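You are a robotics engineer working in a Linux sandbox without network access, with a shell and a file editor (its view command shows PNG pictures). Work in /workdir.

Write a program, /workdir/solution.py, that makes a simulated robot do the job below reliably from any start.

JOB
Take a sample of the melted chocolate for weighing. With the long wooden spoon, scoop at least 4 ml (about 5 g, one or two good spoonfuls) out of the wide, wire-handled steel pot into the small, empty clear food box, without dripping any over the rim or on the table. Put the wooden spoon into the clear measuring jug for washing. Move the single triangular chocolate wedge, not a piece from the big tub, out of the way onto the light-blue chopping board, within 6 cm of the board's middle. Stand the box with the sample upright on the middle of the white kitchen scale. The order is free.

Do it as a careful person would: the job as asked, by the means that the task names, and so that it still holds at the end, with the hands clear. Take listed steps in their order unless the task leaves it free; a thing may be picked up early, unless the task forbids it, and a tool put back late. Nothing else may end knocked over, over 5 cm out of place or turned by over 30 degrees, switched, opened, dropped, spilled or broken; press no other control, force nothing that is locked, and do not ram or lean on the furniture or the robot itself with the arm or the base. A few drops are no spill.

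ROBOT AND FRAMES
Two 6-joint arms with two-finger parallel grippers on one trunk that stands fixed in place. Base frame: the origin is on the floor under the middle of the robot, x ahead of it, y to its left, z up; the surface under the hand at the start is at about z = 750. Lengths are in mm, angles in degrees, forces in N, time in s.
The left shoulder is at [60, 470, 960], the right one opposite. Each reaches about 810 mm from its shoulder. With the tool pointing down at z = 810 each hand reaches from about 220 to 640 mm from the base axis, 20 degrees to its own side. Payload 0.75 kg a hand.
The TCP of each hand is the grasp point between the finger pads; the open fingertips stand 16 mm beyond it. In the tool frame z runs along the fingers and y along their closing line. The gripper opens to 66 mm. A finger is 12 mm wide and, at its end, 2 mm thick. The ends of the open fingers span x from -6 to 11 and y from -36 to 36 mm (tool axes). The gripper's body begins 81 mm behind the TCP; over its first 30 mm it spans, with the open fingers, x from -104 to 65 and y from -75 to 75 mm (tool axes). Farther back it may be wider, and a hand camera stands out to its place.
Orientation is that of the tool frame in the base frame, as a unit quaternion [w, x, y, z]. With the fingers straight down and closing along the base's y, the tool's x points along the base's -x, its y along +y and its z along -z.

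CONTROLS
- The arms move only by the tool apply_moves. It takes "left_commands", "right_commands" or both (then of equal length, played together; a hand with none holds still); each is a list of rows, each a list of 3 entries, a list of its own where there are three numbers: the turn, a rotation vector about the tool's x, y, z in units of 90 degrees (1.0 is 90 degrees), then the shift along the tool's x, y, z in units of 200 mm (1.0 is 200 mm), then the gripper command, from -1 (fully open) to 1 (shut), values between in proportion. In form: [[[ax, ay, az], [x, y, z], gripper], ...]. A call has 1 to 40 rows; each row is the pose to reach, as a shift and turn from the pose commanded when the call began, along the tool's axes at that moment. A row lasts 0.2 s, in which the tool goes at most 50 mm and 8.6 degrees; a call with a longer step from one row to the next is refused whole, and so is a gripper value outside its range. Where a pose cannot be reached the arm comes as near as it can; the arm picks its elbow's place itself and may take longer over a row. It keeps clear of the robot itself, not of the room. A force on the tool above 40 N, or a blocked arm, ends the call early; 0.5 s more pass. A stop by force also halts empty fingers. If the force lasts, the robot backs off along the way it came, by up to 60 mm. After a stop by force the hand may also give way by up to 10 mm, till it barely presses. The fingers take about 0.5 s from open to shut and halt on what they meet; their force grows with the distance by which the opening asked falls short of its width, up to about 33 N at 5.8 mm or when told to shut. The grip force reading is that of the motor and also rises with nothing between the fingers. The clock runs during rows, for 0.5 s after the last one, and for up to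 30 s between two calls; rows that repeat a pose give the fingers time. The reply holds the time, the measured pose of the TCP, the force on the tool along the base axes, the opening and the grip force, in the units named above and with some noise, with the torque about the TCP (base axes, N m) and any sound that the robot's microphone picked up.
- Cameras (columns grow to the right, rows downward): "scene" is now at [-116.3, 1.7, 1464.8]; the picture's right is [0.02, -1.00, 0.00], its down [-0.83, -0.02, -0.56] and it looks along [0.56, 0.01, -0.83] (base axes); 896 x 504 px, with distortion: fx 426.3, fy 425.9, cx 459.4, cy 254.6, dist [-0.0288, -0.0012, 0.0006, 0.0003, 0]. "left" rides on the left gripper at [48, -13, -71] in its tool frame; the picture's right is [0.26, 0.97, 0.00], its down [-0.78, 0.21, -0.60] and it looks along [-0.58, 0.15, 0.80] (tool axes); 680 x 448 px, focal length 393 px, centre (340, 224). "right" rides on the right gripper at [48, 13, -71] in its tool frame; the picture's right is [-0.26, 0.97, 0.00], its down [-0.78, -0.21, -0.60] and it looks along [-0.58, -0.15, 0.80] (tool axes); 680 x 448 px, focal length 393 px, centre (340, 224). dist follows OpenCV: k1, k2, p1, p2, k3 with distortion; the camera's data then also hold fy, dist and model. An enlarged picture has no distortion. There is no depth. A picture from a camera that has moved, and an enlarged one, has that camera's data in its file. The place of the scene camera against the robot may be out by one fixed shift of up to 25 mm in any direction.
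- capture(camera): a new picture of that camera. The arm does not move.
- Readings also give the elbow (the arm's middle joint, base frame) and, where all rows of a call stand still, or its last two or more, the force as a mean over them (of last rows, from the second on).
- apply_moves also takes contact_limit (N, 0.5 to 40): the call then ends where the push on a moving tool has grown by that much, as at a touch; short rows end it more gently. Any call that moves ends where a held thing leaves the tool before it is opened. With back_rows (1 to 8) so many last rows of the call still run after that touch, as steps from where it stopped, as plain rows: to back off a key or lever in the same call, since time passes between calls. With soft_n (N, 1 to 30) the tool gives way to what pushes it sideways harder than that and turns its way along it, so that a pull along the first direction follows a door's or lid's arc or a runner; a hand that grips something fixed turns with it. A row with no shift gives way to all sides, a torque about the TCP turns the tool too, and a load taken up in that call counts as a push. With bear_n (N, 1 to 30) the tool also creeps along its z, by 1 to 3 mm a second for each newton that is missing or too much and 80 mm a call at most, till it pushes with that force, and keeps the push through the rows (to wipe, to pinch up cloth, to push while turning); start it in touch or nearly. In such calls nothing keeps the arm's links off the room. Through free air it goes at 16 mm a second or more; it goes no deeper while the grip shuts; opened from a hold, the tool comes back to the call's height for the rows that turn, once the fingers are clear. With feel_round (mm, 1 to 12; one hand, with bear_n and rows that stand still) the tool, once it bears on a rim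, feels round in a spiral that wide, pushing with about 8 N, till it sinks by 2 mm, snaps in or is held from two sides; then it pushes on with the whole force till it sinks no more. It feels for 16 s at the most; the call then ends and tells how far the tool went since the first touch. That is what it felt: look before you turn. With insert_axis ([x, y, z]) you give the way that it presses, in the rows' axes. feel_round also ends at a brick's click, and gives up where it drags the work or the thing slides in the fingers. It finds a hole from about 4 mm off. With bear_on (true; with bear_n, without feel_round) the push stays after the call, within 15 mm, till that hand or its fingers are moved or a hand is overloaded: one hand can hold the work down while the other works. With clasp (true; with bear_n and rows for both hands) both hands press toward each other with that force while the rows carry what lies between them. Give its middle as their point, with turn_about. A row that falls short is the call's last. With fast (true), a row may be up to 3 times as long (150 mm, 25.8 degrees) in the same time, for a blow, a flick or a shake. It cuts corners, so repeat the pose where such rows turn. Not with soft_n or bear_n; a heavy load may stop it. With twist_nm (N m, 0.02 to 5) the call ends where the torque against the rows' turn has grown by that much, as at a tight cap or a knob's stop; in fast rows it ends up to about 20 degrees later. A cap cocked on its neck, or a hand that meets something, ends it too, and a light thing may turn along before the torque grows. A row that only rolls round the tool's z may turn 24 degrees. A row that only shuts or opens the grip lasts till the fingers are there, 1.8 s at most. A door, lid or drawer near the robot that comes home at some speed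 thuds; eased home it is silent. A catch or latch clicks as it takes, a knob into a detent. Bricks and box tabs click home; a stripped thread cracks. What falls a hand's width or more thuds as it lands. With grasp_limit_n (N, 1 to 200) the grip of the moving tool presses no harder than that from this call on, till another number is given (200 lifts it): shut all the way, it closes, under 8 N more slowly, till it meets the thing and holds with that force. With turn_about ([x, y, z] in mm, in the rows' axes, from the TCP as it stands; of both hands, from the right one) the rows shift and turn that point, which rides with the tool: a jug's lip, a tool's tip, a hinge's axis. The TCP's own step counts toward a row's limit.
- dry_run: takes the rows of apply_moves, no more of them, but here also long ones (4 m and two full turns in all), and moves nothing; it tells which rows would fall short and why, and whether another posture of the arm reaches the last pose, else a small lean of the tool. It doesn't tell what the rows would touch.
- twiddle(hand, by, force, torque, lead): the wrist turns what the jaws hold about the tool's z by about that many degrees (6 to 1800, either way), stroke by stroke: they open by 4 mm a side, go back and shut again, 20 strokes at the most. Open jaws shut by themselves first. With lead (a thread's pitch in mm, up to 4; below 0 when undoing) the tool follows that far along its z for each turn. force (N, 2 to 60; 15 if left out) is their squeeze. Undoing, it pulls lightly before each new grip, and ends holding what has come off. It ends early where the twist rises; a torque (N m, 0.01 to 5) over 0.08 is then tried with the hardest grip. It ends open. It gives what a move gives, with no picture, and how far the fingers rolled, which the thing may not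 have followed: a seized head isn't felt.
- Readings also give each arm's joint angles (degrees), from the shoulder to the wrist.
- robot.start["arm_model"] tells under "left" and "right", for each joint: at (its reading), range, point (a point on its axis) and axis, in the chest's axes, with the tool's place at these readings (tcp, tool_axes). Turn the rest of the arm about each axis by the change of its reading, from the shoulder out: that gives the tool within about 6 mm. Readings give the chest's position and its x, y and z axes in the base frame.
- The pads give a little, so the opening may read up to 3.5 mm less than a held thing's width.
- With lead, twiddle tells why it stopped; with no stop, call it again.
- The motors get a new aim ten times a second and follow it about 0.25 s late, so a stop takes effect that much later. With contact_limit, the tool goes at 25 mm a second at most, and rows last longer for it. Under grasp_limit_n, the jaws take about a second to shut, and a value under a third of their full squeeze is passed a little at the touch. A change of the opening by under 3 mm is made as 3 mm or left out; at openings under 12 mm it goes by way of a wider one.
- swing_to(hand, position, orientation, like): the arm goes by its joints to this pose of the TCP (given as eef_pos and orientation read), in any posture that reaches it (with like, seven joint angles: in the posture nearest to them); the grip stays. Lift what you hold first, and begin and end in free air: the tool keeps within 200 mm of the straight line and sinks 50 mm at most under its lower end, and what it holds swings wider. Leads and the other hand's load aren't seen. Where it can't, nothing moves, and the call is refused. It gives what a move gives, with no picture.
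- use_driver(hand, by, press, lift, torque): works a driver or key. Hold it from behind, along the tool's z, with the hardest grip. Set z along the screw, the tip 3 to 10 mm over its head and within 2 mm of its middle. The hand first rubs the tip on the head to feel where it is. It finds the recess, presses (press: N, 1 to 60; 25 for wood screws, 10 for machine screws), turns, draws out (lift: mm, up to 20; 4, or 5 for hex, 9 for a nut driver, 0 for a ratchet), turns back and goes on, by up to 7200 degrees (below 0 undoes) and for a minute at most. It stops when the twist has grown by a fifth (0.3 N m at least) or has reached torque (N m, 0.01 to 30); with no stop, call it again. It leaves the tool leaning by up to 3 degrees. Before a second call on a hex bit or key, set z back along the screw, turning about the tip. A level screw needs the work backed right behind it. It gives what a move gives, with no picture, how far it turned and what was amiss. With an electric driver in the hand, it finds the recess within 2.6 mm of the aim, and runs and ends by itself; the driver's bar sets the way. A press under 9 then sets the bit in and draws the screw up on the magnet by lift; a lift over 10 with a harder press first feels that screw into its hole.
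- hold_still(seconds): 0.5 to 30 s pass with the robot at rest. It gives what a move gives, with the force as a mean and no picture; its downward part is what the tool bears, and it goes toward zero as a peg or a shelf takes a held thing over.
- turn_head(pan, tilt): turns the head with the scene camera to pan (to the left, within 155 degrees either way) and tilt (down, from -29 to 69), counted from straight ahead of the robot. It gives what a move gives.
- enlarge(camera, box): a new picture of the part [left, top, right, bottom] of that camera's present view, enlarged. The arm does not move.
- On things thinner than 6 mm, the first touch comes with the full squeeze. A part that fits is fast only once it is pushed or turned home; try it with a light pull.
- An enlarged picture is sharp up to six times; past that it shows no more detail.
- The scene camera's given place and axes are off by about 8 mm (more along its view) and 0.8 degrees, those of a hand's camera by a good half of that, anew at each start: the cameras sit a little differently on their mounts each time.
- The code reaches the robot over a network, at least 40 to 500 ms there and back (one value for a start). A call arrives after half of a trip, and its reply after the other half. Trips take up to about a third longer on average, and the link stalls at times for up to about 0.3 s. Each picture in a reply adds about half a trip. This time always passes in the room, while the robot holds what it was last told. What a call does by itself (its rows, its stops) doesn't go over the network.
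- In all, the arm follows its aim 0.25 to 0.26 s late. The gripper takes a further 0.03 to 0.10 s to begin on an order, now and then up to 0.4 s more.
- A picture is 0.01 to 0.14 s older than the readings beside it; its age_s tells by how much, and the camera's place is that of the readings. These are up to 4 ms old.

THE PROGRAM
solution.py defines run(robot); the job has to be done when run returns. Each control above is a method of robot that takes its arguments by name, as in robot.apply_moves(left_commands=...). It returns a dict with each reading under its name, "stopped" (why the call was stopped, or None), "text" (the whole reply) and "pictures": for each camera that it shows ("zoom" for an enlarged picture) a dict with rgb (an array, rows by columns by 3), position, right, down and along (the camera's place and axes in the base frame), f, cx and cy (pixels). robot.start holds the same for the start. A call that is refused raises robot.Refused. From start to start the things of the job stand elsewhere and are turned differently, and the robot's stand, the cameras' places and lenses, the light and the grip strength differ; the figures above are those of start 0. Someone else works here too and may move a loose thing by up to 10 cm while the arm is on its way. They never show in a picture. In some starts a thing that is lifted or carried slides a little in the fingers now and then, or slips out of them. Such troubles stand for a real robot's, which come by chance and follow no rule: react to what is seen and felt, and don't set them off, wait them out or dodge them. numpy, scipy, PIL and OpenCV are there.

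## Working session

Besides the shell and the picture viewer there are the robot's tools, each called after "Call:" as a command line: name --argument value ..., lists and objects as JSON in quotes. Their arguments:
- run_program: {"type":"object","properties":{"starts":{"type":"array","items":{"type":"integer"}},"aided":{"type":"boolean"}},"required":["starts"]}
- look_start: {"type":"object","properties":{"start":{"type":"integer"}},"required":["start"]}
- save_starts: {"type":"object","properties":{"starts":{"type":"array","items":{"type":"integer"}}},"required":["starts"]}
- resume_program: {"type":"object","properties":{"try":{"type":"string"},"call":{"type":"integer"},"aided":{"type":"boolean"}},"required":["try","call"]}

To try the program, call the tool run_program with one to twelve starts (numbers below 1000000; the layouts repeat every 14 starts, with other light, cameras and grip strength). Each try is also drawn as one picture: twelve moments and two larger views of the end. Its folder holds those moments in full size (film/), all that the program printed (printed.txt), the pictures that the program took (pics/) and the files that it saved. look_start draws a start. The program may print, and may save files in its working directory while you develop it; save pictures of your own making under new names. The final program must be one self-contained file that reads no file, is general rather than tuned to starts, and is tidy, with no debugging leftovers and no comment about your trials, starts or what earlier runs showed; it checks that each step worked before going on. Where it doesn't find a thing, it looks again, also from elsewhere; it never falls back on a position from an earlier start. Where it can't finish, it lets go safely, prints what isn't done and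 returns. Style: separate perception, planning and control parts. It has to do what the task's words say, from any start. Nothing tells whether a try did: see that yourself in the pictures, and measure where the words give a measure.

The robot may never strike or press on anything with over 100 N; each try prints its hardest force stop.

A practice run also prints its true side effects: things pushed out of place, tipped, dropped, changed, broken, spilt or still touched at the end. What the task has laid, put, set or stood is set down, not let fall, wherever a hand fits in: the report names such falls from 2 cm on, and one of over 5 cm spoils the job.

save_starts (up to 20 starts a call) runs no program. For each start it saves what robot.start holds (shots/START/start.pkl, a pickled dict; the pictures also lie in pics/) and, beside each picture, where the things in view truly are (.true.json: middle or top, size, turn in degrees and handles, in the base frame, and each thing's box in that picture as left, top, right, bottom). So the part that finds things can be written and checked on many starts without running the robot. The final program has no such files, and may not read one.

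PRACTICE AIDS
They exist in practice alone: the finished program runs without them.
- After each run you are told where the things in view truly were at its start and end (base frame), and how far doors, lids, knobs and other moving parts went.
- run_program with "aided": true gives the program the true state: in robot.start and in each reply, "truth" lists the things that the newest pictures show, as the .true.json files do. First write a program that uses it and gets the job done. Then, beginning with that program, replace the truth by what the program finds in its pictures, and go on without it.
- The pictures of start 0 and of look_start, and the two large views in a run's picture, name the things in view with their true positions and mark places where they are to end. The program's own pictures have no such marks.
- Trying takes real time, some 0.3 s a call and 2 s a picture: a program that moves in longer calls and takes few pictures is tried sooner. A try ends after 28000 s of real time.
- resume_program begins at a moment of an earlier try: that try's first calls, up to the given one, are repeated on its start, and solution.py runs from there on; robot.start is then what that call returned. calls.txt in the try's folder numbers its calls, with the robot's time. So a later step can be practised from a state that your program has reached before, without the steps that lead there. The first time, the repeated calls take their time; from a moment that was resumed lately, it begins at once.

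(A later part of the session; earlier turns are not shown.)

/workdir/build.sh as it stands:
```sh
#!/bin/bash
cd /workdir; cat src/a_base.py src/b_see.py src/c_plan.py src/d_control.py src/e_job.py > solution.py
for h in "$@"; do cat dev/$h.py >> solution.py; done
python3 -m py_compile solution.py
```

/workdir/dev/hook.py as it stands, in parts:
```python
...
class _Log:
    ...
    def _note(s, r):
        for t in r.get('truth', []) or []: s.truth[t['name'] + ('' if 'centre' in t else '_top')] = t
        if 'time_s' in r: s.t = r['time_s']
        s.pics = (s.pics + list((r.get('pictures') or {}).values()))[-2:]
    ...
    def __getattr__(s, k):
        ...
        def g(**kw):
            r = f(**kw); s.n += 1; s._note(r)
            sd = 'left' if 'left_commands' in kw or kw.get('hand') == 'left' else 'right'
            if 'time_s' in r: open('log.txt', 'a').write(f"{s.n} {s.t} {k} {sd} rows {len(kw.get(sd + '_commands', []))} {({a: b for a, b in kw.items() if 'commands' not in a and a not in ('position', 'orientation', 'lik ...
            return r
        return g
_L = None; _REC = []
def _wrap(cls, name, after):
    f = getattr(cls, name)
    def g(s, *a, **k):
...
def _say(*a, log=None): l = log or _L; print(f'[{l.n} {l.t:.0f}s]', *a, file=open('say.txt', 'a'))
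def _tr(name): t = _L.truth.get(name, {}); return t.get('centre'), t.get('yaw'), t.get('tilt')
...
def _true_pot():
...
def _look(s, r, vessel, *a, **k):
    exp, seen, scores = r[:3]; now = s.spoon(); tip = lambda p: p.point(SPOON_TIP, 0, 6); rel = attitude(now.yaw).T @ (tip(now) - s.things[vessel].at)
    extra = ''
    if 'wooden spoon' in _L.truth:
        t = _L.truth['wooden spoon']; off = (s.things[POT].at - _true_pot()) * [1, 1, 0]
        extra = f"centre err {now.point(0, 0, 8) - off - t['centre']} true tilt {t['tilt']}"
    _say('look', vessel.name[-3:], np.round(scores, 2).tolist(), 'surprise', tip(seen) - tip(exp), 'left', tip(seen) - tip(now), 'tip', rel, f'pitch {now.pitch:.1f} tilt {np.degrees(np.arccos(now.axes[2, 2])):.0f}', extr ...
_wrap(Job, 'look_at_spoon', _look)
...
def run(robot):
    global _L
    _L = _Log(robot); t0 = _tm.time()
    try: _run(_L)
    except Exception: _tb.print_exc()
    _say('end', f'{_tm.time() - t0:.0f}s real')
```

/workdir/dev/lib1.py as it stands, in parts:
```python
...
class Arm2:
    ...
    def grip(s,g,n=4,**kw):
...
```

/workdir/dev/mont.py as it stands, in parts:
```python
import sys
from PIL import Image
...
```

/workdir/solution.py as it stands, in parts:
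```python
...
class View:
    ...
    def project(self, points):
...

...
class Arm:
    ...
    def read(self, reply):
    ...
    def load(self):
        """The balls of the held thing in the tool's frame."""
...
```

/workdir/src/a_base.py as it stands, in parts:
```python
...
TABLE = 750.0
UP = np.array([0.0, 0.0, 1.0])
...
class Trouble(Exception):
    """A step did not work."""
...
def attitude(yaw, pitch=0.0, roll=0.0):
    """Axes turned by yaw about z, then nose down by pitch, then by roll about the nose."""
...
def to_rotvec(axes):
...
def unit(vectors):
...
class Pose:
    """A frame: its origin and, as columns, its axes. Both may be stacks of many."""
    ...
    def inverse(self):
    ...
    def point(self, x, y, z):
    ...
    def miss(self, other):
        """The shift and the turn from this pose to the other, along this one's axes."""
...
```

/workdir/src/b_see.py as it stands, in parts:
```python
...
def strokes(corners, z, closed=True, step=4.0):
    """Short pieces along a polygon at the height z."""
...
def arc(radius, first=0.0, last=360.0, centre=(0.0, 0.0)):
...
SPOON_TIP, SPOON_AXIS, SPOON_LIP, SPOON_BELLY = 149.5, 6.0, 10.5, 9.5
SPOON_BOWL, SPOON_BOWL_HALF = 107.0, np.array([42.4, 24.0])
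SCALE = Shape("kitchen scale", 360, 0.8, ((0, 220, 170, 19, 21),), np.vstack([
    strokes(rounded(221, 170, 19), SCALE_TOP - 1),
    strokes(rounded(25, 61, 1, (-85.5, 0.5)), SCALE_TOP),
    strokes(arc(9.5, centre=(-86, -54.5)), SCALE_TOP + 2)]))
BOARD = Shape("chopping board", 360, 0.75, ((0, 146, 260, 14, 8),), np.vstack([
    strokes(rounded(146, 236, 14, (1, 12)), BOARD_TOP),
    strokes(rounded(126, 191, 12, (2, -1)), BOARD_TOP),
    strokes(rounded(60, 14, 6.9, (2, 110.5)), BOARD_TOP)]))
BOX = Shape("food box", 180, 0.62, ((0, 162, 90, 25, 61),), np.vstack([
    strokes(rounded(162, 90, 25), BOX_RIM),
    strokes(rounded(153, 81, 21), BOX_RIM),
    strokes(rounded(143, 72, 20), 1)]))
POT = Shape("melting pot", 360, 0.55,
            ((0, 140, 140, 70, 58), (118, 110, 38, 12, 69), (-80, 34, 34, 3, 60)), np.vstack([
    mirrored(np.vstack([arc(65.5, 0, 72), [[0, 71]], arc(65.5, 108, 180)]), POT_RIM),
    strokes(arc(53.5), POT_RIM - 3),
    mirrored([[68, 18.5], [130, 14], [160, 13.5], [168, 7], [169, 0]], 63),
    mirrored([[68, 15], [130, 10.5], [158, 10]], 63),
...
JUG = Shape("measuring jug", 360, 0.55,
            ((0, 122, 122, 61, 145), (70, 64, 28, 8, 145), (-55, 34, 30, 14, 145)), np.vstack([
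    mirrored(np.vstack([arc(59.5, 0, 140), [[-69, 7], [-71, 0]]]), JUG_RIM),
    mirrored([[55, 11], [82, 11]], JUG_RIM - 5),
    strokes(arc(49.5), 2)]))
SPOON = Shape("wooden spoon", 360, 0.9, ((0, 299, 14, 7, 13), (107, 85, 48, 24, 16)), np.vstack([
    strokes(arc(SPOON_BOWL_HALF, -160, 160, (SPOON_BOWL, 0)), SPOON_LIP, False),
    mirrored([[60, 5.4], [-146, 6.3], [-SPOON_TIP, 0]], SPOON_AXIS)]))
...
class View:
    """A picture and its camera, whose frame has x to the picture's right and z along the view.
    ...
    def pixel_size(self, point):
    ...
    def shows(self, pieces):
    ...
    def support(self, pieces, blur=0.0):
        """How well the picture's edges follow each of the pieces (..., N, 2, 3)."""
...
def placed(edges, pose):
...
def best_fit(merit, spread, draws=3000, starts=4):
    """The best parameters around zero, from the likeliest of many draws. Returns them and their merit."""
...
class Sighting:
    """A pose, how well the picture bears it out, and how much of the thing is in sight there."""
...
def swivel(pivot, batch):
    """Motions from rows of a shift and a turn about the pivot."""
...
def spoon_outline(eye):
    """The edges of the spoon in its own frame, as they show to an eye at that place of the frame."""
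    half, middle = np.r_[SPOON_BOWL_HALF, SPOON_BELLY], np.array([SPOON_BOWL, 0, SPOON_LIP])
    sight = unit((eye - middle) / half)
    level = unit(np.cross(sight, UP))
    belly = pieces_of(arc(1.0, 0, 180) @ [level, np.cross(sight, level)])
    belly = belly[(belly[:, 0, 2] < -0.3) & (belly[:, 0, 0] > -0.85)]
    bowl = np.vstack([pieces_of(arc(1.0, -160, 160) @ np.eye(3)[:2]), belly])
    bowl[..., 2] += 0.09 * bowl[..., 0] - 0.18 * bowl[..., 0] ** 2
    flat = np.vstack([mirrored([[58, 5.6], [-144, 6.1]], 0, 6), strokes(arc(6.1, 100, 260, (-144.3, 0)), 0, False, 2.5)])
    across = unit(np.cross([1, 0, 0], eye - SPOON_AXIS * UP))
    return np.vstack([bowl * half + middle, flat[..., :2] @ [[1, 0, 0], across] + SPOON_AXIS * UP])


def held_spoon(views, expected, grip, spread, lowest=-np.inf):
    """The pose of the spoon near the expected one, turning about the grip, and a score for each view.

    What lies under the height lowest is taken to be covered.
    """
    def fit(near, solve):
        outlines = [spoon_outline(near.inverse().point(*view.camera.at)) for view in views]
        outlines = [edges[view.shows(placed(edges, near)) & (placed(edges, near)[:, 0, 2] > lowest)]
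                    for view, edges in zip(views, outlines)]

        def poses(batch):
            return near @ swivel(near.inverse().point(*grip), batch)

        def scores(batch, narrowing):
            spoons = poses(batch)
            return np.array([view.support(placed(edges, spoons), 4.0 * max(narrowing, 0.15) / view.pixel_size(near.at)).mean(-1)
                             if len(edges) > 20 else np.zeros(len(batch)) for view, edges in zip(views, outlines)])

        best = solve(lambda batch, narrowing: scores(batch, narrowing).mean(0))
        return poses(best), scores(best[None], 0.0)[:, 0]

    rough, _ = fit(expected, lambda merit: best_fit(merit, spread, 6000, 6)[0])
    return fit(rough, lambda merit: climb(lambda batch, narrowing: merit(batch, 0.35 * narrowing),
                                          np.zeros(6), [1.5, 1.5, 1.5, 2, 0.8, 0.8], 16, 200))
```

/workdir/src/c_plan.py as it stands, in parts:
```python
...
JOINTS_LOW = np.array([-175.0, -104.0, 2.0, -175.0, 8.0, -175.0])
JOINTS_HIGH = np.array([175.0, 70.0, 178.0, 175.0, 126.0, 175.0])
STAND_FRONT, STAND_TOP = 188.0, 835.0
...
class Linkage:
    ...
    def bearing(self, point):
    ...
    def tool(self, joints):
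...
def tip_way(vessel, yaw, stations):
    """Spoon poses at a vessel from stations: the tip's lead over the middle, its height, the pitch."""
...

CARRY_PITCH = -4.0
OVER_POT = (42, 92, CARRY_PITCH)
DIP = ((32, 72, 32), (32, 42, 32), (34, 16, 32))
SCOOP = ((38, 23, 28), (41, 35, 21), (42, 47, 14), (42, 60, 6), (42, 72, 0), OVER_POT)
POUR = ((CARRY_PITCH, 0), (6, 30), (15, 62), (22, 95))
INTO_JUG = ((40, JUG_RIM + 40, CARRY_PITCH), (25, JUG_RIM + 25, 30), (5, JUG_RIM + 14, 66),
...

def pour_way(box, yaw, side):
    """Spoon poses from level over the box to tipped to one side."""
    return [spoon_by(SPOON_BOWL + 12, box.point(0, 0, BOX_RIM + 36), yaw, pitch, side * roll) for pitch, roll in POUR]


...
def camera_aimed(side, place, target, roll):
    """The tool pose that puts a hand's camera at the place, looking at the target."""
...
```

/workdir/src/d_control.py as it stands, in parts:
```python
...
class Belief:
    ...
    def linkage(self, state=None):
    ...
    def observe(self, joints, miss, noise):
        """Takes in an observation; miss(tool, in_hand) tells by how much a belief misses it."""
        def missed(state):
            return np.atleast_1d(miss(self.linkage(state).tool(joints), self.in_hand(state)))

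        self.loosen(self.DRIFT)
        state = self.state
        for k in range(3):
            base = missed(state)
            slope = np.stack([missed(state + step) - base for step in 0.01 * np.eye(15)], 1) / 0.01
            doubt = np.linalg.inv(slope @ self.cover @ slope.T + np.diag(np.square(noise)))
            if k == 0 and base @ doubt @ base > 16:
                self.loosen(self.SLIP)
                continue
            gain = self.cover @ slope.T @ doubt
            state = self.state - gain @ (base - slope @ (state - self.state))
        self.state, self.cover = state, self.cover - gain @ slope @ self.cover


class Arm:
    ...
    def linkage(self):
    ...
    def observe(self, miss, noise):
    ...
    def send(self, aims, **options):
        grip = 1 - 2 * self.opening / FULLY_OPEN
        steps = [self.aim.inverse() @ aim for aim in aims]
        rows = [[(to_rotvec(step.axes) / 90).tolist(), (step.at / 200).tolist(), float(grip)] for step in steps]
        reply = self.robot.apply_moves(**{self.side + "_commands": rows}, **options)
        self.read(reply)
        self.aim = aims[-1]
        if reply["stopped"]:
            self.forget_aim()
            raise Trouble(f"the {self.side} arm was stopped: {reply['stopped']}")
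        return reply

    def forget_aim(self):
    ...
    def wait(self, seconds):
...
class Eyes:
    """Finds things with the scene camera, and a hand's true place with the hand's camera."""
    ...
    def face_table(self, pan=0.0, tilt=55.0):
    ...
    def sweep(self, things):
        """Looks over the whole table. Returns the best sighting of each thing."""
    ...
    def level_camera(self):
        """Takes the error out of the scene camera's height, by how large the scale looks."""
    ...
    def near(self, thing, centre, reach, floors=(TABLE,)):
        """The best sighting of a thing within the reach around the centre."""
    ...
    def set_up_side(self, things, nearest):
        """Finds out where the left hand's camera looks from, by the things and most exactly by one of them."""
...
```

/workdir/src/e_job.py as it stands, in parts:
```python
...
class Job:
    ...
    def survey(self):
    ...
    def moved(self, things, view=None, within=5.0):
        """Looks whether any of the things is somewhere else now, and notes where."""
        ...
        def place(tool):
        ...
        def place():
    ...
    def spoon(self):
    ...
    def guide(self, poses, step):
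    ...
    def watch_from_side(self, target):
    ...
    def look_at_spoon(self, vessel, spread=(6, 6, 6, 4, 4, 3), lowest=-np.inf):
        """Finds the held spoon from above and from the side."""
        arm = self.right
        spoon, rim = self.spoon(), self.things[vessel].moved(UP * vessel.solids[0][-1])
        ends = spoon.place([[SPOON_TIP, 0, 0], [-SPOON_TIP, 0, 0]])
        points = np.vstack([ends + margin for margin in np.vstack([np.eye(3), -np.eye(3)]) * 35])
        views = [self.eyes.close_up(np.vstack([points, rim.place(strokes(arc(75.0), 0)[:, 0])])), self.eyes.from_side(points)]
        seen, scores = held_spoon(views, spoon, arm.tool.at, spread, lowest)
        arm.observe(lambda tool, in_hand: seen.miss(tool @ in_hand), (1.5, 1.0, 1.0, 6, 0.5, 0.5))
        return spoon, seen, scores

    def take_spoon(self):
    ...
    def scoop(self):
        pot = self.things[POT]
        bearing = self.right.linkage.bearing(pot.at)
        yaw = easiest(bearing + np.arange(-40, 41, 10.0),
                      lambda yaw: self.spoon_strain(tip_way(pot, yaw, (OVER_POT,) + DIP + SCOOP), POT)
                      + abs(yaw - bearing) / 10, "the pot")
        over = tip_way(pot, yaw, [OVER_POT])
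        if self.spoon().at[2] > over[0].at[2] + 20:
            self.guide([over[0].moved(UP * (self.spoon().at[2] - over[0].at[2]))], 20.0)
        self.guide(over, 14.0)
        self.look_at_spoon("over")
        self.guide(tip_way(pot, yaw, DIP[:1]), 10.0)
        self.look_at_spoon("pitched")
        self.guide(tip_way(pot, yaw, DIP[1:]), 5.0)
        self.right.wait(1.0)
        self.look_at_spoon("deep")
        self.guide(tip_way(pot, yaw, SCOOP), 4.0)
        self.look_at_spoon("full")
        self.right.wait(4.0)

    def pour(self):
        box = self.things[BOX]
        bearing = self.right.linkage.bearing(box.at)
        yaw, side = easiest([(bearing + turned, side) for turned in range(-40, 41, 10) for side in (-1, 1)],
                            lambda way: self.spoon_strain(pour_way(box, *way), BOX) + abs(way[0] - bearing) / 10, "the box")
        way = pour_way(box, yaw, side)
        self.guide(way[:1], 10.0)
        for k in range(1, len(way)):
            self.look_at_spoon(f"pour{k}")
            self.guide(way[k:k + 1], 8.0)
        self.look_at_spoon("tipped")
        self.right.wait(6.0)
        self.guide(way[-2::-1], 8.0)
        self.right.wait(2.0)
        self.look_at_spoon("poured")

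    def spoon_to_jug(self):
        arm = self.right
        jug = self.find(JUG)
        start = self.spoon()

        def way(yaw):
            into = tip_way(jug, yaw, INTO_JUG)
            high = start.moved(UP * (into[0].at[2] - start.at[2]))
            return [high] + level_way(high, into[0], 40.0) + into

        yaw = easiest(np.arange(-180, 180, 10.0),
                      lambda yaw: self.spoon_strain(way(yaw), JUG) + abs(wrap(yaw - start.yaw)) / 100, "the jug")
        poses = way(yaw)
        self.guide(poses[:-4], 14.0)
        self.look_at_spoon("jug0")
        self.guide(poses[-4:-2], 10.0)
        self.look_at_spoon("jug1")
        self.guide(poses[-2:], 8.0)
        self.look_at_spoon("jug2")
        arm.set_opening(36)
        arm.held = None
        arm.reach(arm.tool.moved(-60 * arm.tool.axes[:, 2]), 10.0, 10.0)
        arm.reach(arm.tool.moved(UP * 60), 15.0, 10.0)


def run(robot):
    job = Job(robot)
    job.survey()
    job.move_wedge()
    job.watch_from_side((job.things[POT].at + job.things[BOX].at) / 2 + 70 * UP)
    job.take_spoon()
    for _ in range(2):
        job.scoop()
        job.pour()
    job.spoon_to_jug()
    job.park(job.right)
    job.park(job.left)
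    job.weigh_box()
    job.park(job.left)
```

View /tmp/m1.png

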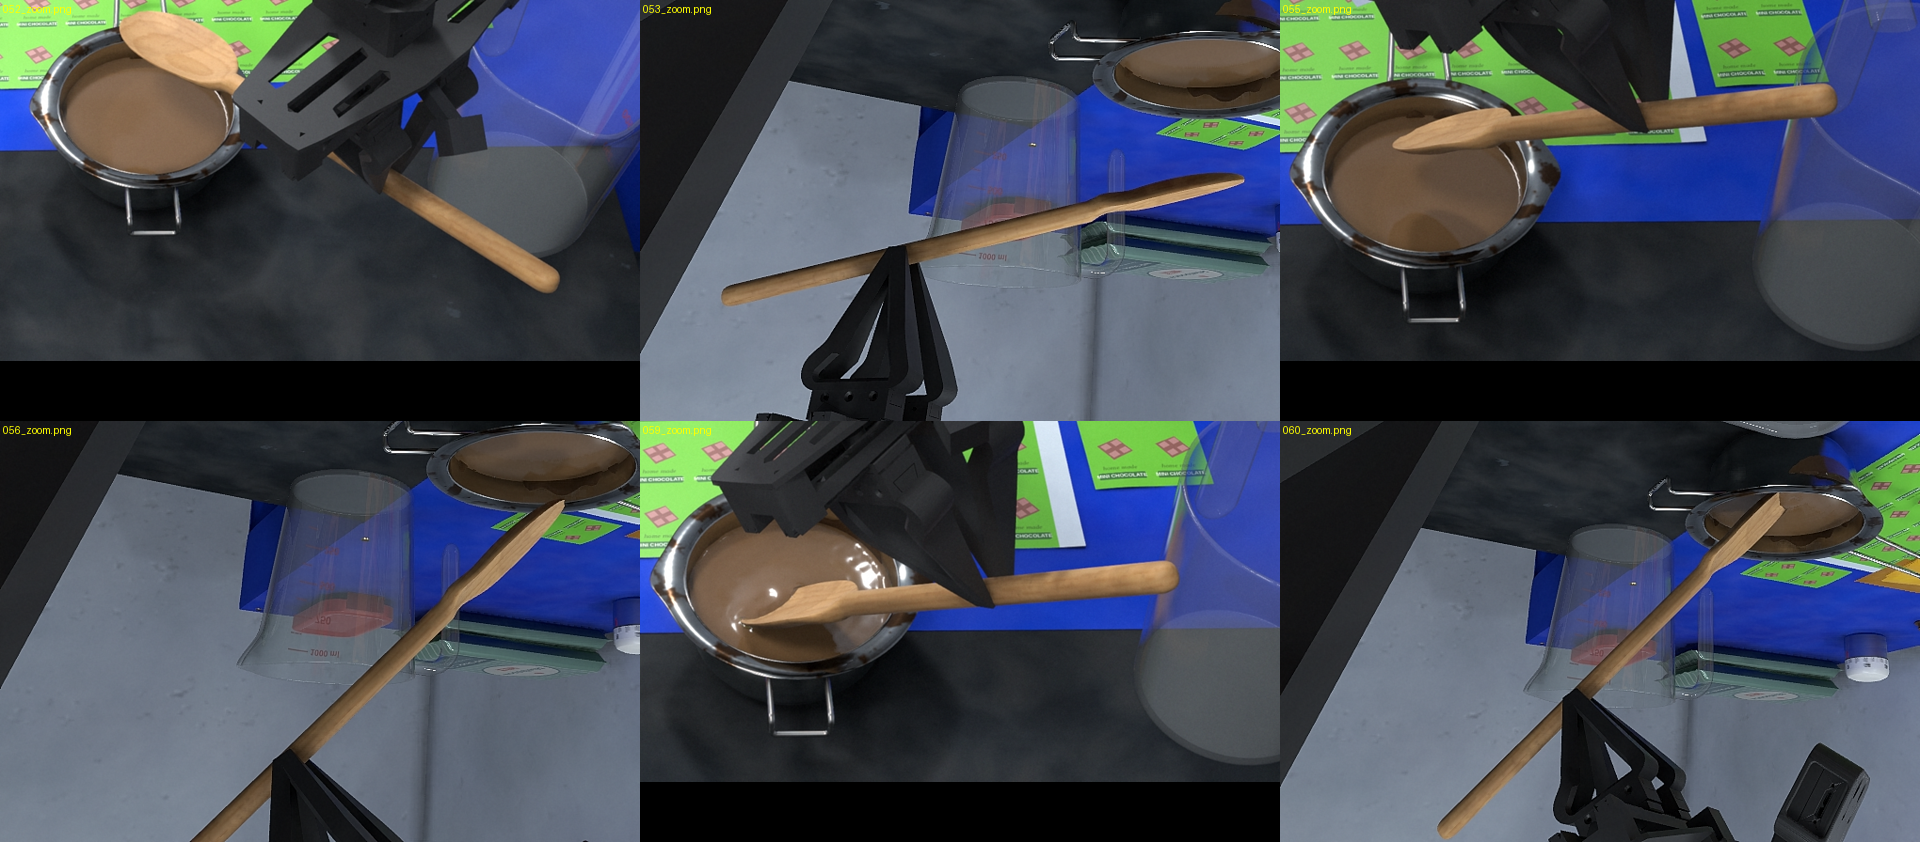

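```bash
cd /workdir; df -h /workdir | tail -1; ls runs/017_start16/pics/*.png | xargs -n1 basename | tr '\n' ' '; cat runs/017_start16/pics/060_zoom.json; cat > dev/t9.py <<'E'
exec(open('/workdir/solution.py').read().split('# ==== dev')[0])
import json,sys,glob; from PIL import Image; np.set_printoptions(precision=1,suppress=True,linewidth=200)
def draw(view,pieces,im=None,col=(255,0,255)):
    im=view.rgb.astype(np.uint8).copy() if im is None else im
    for p in view.project(pieces).mean(-2): cv2.circle(im,(int(p[0]*16),int(p[1]*16)),16,col,-1,cv2.LINE_AA,4)
    return im
def save(fn,im): cv2.imwrite(fn,np.ascontiguousarray(im[:,:,::-1]).astype(np.uint8))
def pic(f):
    j=json.load(open(f[:-4]+'.json')); j['rgb']=np.array(Image.open(f).convert('RGB')); return j
E
```

```text
/dev/vda        252G  2.3G   79G   3% /
000_left.png 000_right.png 000_scene.png 005_scene.png 006_zoom.png 007_zoom.png 008_zoom.png 011_zoom.png 012_zoom.png 013_left.png 014_zoom.png 017_zoom.png 018_right.png 022_right.png 023_zoom.png 025_right.png 052_zoom.png 053_zoom.png 055_zoom.png 056_zoom.png 059_zoom.png 060_zoom.png {"position": [211.3, 274.2, 965.4], "right": [0.8578, 0.5139, -0.0084], "down": [0.2328, -0.3739, 0.8978], "along": [0.4583, -0.772, -0.4404], "f": 677.1, "cx": 474.4, "cy": 63.8, "age_s": 0.029}
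```

```bash
cd /workdir; cat >> dev/t9.py <<'E'
P='runs/017_start16/pics/'
class R:
    q=[P+f for f in '005_scene.png 006_zoom.png 007_zoom.png 008_zoom.png 011_zoom.png 012_zoom.png 013_left.png 014_zoom.png'.split()]
    def turn_head(s,**k): pass
    def capture(s,camera): return {'pictures':{camera:pic(s.q.pop(0))}}
    def enlarge(s,camera,box): return {'pictures':{'zoom':pic(s.q.pop(0))}}
class A:
    side='left'; width=66
    def balls(s): return np.zeros((0,4))
a=A(); lp=pic(P+'013_left.png'); cam=View(lp).camera; a.tool=a.reading=cam@camera_aimed('left',cam.at,cam.at+cam.axes[:,2],0).inverse()@Pose(cam.at,np.eye(3)) if 0 else None
m=np.array([[0.26,0.97,0],[-0.78,0.21,-0.6],[-0.58,0.15,0.8]]).T; a.tool=a.reading=cam@Pose(np.array([48.,-13,-71]),Rotation.from_matrix(m).as_matrix()).inverse()
e=Eyes(R(),(a,a)); e.face_table(); e.level_camera(); th={t:s.pose for t,s in e.sweep((SCALE,BOARD,BOX,POT,JUG,SPOON)).items()}
for t in(POT,BOX): th[t]=e.near(t,th[t].at,115).pose
print({t.name:p.at for t,p in th.items()},e.fix.at); print(e.set_up_side(th,POT),e.side_fix.point(*cam.at)-cam.at,to_rotvec(e.side_fix.axes))
off=th[POT].at-[442,-50,750]
true=Pose(np.array([352.,-106,876]),attitude(37,49))
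for k,(z,l,c,yaw,pit) in enumerate((('052','053',None,0,0),('055','056',None,0,0),('059','060',None,0,0))):
    v=[View(pic(P+z+'_zoom.png'),e.fix),View(pic(P+l+'_zoom.png'),e.side_fix)]
    tip=[(21.8,110,12.4),(10.5,67.6,44.6),(10,28,45.4)][k]; exp=tip_way(th[POT],38,[tip])[0]
    f,s=held_spoon(v,exp,exp.point(-45,0,18),(6,6,6,4,4,3),796 if k==2 else 0)
    print(s,f.point(0,0,8)-off,attitude(38).T@(f.point(149.5,0,6)-th[POT].at),f.pitch,f.yaw)
    for vv,n in zip(v,'ab'): save(f'/tmp/h{k}{n}.png',draw(vv,np.vstack([placed(spoon_outline(f.inverse().point(*vv.camera.at)),f),placed(POT.edges,th[POT])[::2],placed(JUG.edges,th[JUG])[::2]])))
E
python3 dev/t9.py; cd /tmp; python3 /workdir/dev/mont.py /tmp/m1.png 2 896 h0a.png h0b.png h2a.png h2b.png
```

```text
{'kitchen scale': array([354.5, 295. , 750. ]), 'chopping board': array([602.5, 211.1, 750. ]), 'food box': array([303. ,  88.2, 750. ]), 'melting pot': array([438.1, -54.6, 750. ]), 'measuring jug': array([ 412.1, -286.9,  750. ]), 'wooden spoon': array([ 369.7, -185.1,  750. ])} [ 0.   0.  -8.9]
(0.8600456601559717, 0.9614991202205438) [-3.8 -3.9  2.3] [-0.2  0.6 -0.6]
[0.9 1.1] [ 347.5 -129.9  894.4] [ 21.8  -1.6 110. ] 12.532000949725418 39.12180850774048
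[0.9 1. ] [ 371.2 -113.3  924.4] [ 9.8 -5.8 67.5] 44.86544889933213 38.212855211103836
[1.  0.8] [ 370.7 -106.2  878.1] [12.   6.3 19.7] 45.68768792233334 41.66515554715477
```

View /tmp/m1.png

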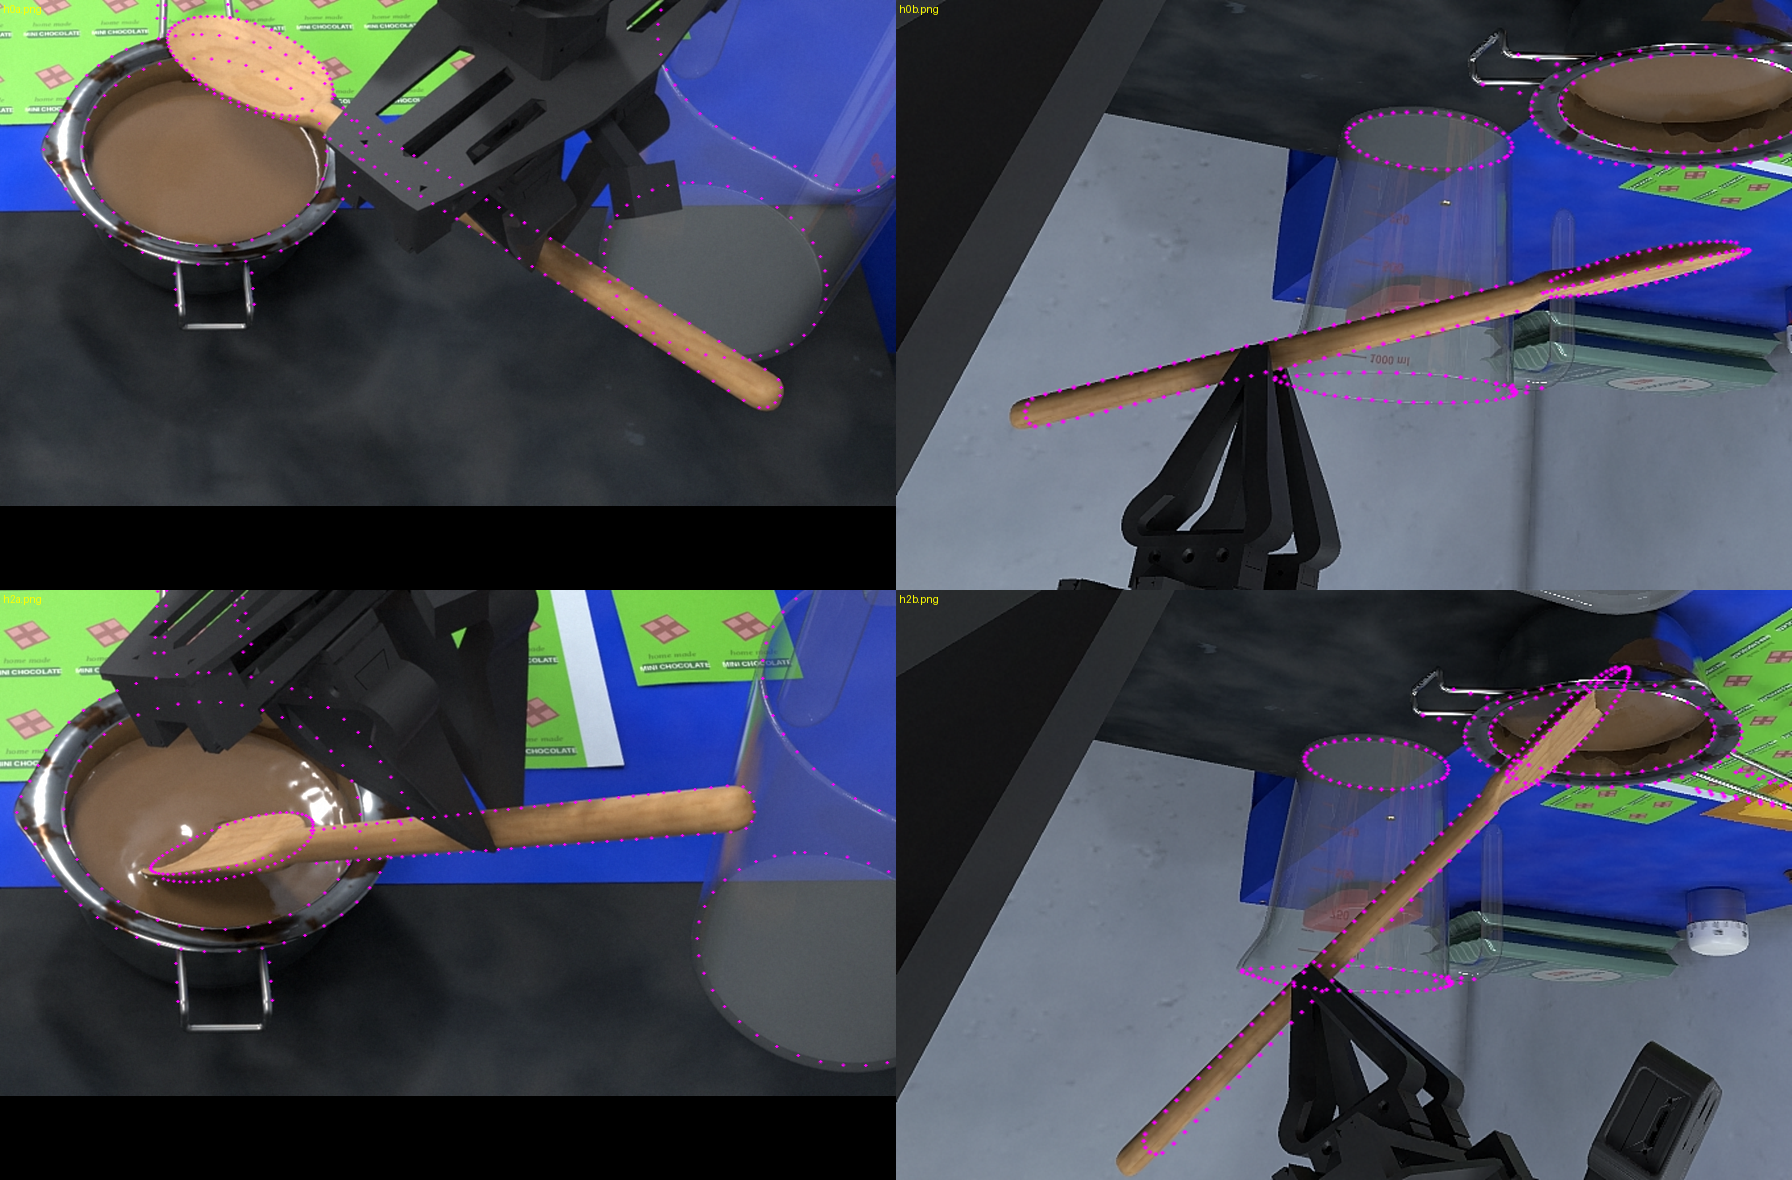

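```bash
cd /workdir; python3 - <<'E'
s=open('src/b_see.py').read()
s=s.replace("strokes(arc(6.1, 100, 260, (-144.3, 0)), 0, False, 2.5)","strokes(arc(6.1, 110, 250, (-144.3, 0)), 0, False, 0.9)")
s=s[:s.index('def held_spoon')]+'''def held_spoon(view, expected, grip, spread, lowest=-np.inf):
    """The spoon near the expected pose, turning about the grip. What lies under the height lowest is covered."""
    def fit(near, solve):
        edges = spoon_outline(near.inverse().point(*view.camera.at))
        shown = view.shows(placed(edges, near)) & (placed(edges, near)[:, 0, 2] > lowest)
        if shown.mean() < 0.25:
            return Sighting(near, 0.0, float(shown.mean()))

        def poses(batch):
            return near @ swivel(near.inverse().point(*grip), batch)

        def merit(batch, narrowing):
            return view.support(placed(edges[shown], poses(batch)), 4.0 * max(narrowing, 0.15) / view.pixel_size(grip)).mean(-1)

        best, score = solve(merit)
        return Sighting(poses(best), score, float(shown.mean()))

    rough = fit(expected, lambda merit: best_fit(merit, spread, 5000, 6))
    return fit(rough.pose, lambda merit: best_fit(lambda batch, narrowing: merit(batch, 0.4 * narrowing),
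                                                  (3, 3, 3, 3, 1.5, 1.5), 1500, 3))


def spoon_gauges(view, spoon):
    """What a picture tells of the spoon's pose: functions of a pose that are zero for the true one, with their noise."""
    def gauge(spots, signs, lengthwise, noise):
        ray = unit(spoon.point(*spots[0]) - view.camera.at)
        across = unit(np.cross(ray, spoon.axes[:, 0]))
        way = np.cross(across, ray) if lengthwise else across
        return lambda pose: signs @ (pose.place(spots) - spoon.place(spots)) @ way, noise

    bowl, butt = [(SPOON_BOWL - 12, 0, SPOON_LIP - 2)], [(-SPOON_TIP, 0, SPOON_AXIS)]
    sides = [(SPOON_BOWL, side * SPOON_BOWL_HALF[1], SPOON_LIP) for side in (-1, 1)]
    shown = view.shows(spoon.place([bowl[0], butt[0]])[:, None])
    return [gauge(bowl, [1], False, 0.8 if shown[0] else 3), gauge(bowl, [1], True, 1.2 if shown[0] else 8),
            gauge(butt, [1], False, 1.8), gauge(butt, [1], True, 2.5 if shown[1] else 30),
            gauge(sides, [1, -1], False, 3 if shown[0] else 30)]
'''
open('src/b_see.py','w').write(s)
s=open('src/c_plan.py').read()
s=s.replace("175.0, 126.0, 175.0])","175.0, 121.0, 175.0])")
open('src/c_plan.py','w').write(s)
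s=open('src/d_control.py').read()
s=s.replace('''        if reply["stopped"]:
            self.forget_aim()
            raise Trouble(f"the {self.side} arm was stopped: {reply['stopped']}")''','''        if reply["stopped"] or "out of reach" in reply["text"]:
            self.forget_aim()
            raise Trouble(f"the {self.side} arm was stopped: {reply['stopped'] or 'out of reach'}")''')
s=s.replace("base @ doubt @ base > 16","base @ doubt @ base > 14 + 1.5 * len(base)")
open('src/d_control.py','w').write(s)
s=open('src/e_job.py').read()
s=s.replace('''        seen, scores = held_spoon(views, spoon, arm.tool.at, spread, lowest)
        arm.observe(lambda tool, in_hand: seen.miss(tool @ in_hand), (1.5, 1.0, 1.0, 6, 0.5, 0.5))
        return spoon, seen, scores
''','''        sightings = [held_spoon(view, spoon, arm.tool.at, spread, lowest) for view in views]
        gauges = sum((spoon_gauges(view, seen.pose) for view, seen in zip(views, sightings) if seen.score > 0.7), [])
        arm.observe(lambda tool, in_hand: [gauge(tool @ in_hand) for gauge, _ in gauges], [noise for _, noise in gauges])
        return spoon, sightings, views, gauges
''').replace("/ 2 + 70 * UP","/ 2 + 105 * UP")
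open('src/e_job.py','w').write(s)
s=open('dev/hook.py').read()
s=s.replace("exp, seen, scores = r[:3]; now","exp, sightings, views, gauges = r[:4]; scores = [x.score for x in sightings]; now")
s=s.replace("'surprise', tip(seen) - tip(exp), 'left', tip(seen) - tip(now),","'surprise', tip(now) - tip(exp), 'left', np.array([g(now) for g, _ in gauges]),")
s=s.replace("r = f(**kw); s.n += 1; s._note(r)","r = f(**kw); s.n += 1; s._note(r); _REC.append((k, kw, _slim(r)))")
s=s.replace("_L = None; _REC = []","""_L = None; _REC = []
def _slim(r): return dict(r, pictures={c: {a: b for a, b in p.items() if a != 'rgb'} for c, p in (r.get('pictures') or {}).items()})""")
s=s.replace("    _say('end',","    _pk.dump((_slim(robot.start), _REC), open('calls.pkl', 'wb'))\n    _say('end',")
open('dev/hook.py','w').write(s)
s=open('dev/t9.py').read()
s=s.replace("""    f,s=held_spoon(v,exp,exp.point(-45,0,18),(6,6,6,4,4,3),796 if k==2 else 0)
    print(s,f.point(0,0,8)-off,attitude(38).T@(f.point(149.5,0,6)-th[POT].at),f.pitch,f.yaw)
    for vv,n in zip(v,'ab'): save""","""    S=[held_spoon(x,exp,exp.point(-45,0,18),(6,6,6,4,4,3),796 if k==2 else 0) for x in v]; G=sum((spoon_gauges(x,y.pose) for x,y in zip(v,S)),[])
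    so=least_squares(lambda b:[g(exp@swivel(np.zeros(3),b))/n for g,n in G],np.zeros(6)); f=exp@swivel(np.zeros(3),so.x)
    print([x.score for x in S],f.point(0,0,8)-off,attitude(38).T@(f.point(149.5,0,6)-th[POT].at),f.pitch,f.yaw,np.array([g(f) for g,n in G]))
    for vv,n,f in zip(v,'ab',[x.pose for x in S]): save""")
open('dev/t9.py','w').write(s)
E
./build.sh hook; time python3 dev/t9.py; cd /tmp; python3 /workdir/dev/mont.py /tmp/m1.png 2 896 h0a.png h0b.png h2a.png h2b.png
```

```text
{'kitchen scale': array([354.5, 295. , 750. ]), 'chopping board': array([602.5, 211.1, 750. ]), 'food box': array([303. ,  88.2, 750. ]), 'melting pot': array([438.1, -54.6, 750. ]), 'measuring jug': array([ 412.1, -286.9,  750. ]), 'wooden spoon': array([ 369.7, -185.1,  750. ])} [ 0.   0.  -8.9]
(0.8600456601559717, 0.9614991202205438) [-3.8 -3.9  2.3] [-0.2  0.6 -0.6]
[0.9381804343654452, 1.1525645404171547] [ 344.8 -129.8  895.9] [ 19.7  -0.9 111.1] 12.720873510185138 38.75155749348903 [-0.5 -1.2 -1.  -0.4  0.2  0.6  0.7  0.8  1.8 -0.1]
[1.1039702162543956, 1.1593829673279352] [ 368.2 -109.7  926.5] [10.8  2.2 70.8] 44.22131824518318 39.95690477843968 [-0.7 -0.2 -1.  -0.3  0.1  0.7  0.2  1.  -0.1 -0.1]
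[1.108410989922088, 1.1720058080781093] [ 363.  -102.3  886. ] [ 8.7 14.  27.9] 45.53392751852479 41.579298735514094 [-0.7 -0.1 -1.3  0.4  0.1  0.7 -0.2  1.2  1.1 -0.1]
real	0m13.501s
user	0m14.813s
sys	0m0.586s
```

View /tmp/m1.png

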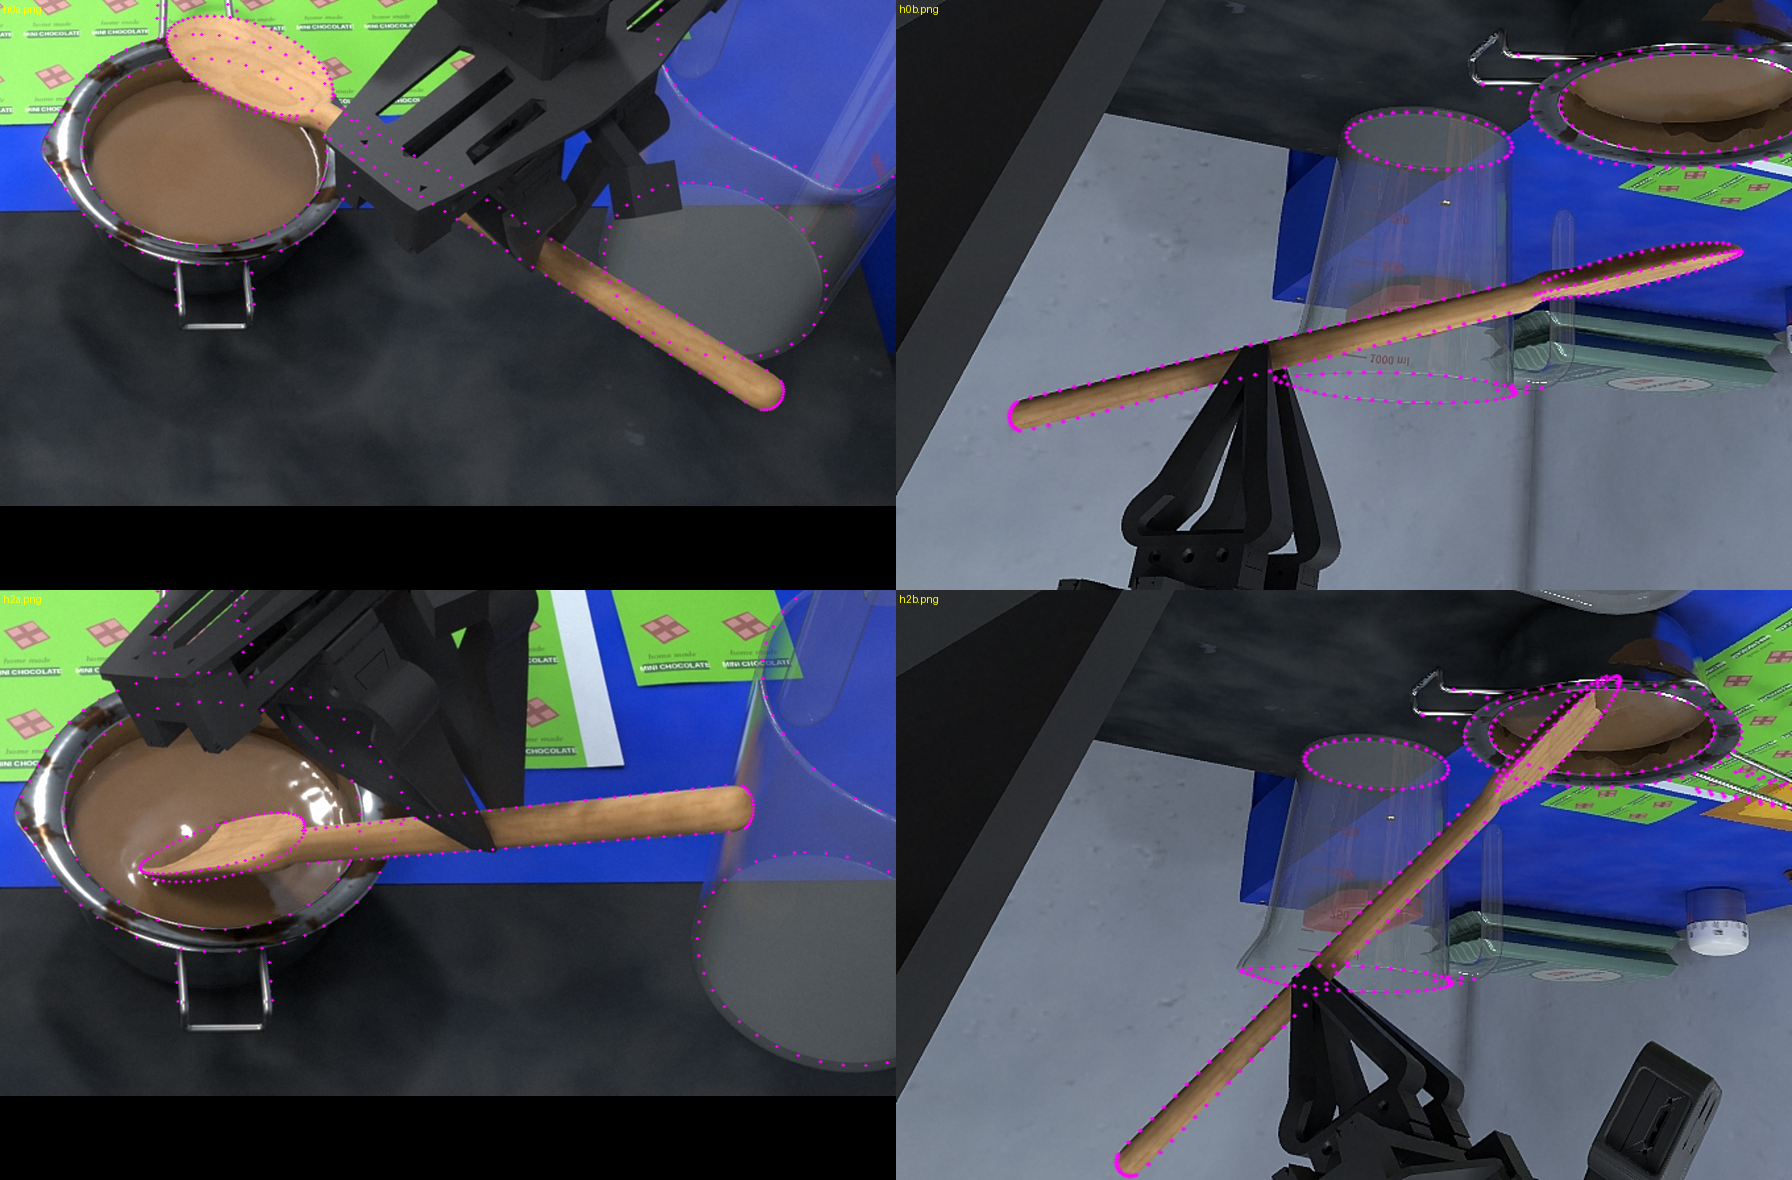

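```bash
cd /workdir; python3 - <<'E'
s=open('src/e_job.py').read()
a=s.index('        over = tip_way(pot, yaw, [OVER_POT])'); b=s.index('    def pour')
s=s[:a]+'''        over = tip_way(pot, yaw, [OVER_POT])
        self.guide([over[0].moved(UP * max(10.0, self.spoon().at[2] - over[0].at[2]))], 25.0)
        self.look_at_spoon(POT, (12, 12, 12, 5, 7, 4))
        self.guide(over + tip_way(pot, yaw, DIP[:1]), 10.0)
        self.look_at_spoon(POT)
        self.guide(tip_way(pot, yaw, DIP[1:]), 6.0)
        self.look_at_spoon(POT, lowest=TABLE + 46)
        self.guide(tip_way(pot, yaw, SCOOP), 4.0)
        self.look_at_spoon(POT)
        self.guide(over, 4.0)
        self.right.wait(4.0)
        self.look_at_spoon(POT)

'''+s[b:]
a=s.index('        self.guide(way[:1], 10.0)'); b=s.index('    def spoon_to_jug')
s=s[:a]+'''        self.guide(way[:1], 10.0)
        self.look_at_spoon(BOX)
        way = pour_way(box, yaw, side)
        self.guide(way, 8.0)
        self.right.wait(4.0)
        self.look_at_spoon(BOX)
        self.guide(way[-2::-1], 8.0)
        self.look_at_spoon(BOX)

'''+s[b:]
s=s.replace('self.look_at_spoon("jug0")','self.look_at_spoon(JUG)').replace('self.look_at_spoon("jug1")','self.look_at_spoon(JUG)').replace('        self.look_at_spoon("jug2")\n','')
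s=s.replace("for _ in range(2):\n        job.scoop","for _ in range(1):\n        job.scoop")
open('src/e_job.py','w').write(s)
s=open('src/c_plan.py').read()
s=s.replace("CARRY_PITCH = -4.0","CARRY_PITCH = 2.0").replace("DIP = ((32, 72, 32), (32, 42, 32), (34, 16, 32))","DIP = ((30, 72, 35), (30, 42, 35), (31, 11, 35))")
s=s.replace("SCOOP = ((38, 23, 28), (41, 35, 21), (42, 47, 14), (42, 60, 6), (42, 72, 0), OVER_POT)","SCOOP = ((38, 22, 29), (41, 35, 21), (42, 47, 14), (42, 60, 7), (42, 72, 3), OVER_POT)")
s=s.replace("POUR = ((CARRY_PITCH, 0), (6, 30), (15, 62), (22, 95))","POUR = ((CARRY_PITCH, 0), (8, 28), (15, 55), (22, 80))")
open('src/c_plan.py','w').write(s)
E
cat > dev/exp1.py <<'E'

_main = _run
def _run(robot):
    if abs(_L.truth['food box']['centre'][0] - 306) > 2:
        _main(robot); robot.enlarge(camera='scene', box=[250, 200, 450, 320]); return
    job = Job(robot); job.survey()
    job.watch_from_side((job.things[POT].at + job.things[BOX].at) / 2 + 105 * UP)
    job.take_spoon(); pot = job.things[POT]; yaw = job.right.linkage.bearing(pot.at) - 10
    job.guide([tip_way(pot, yaw, [(20, 150, 0)])[0]], 25.0)
    job.guide(tip_way(pot, yaw, [(20, 110, 5)]), 14.0); job.look_at_spoon(POT, (12, 12, 12, 5, 7, 4))
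    job.guide(tip_way(pot, yaw, [(20, 72, 39)]), 10.0); job.look_at_spoon(POT)
    for lead in (24, 32, 40, 46):
        job.guide(tip_way(pot, yaw, [(lead, 26, 39)]), 6.0); job.look_at_spoon(POT, lowest=796)
        for z in range(23, -3, -3):
            job.guide(tip_way(pot, yaw, [(lead, z, 39)]), 6.0); sp = job.spoon(); t = _L.truth['wooden spoon']
            off = (job.things[POT].at - _true_pot()) * [1, 1, 0]
            dev = sp.point(0, 0, 8) - off - t['centre']
            _say(lead, z, 'tip', attitude(yaw).T @ (sp.point(SPOON_TIP, 0, 6) - pot.at), f'pitch {sp.pitch:.1f}', 'dev', dev, t['tilt'], t['foot_top_z'], 'w', job.right.width, _tr('melting pot')[0])
            if z == 23: d0 = t['foot_top_z'][0] - sp.point(SPOON_TIP, 0, 6)[2]
            if t['foot_top_z'][0] - sp.point(SPOON_TIP, 0, 6)[2] - d0 > 3.5 or job.right.width > 11.9: break
        job.guide(tip_way(pot, yaw, [(lead, 26, 39)]), 6.0)
E
./build.sh hook exp1
```

```text
(no output)
```

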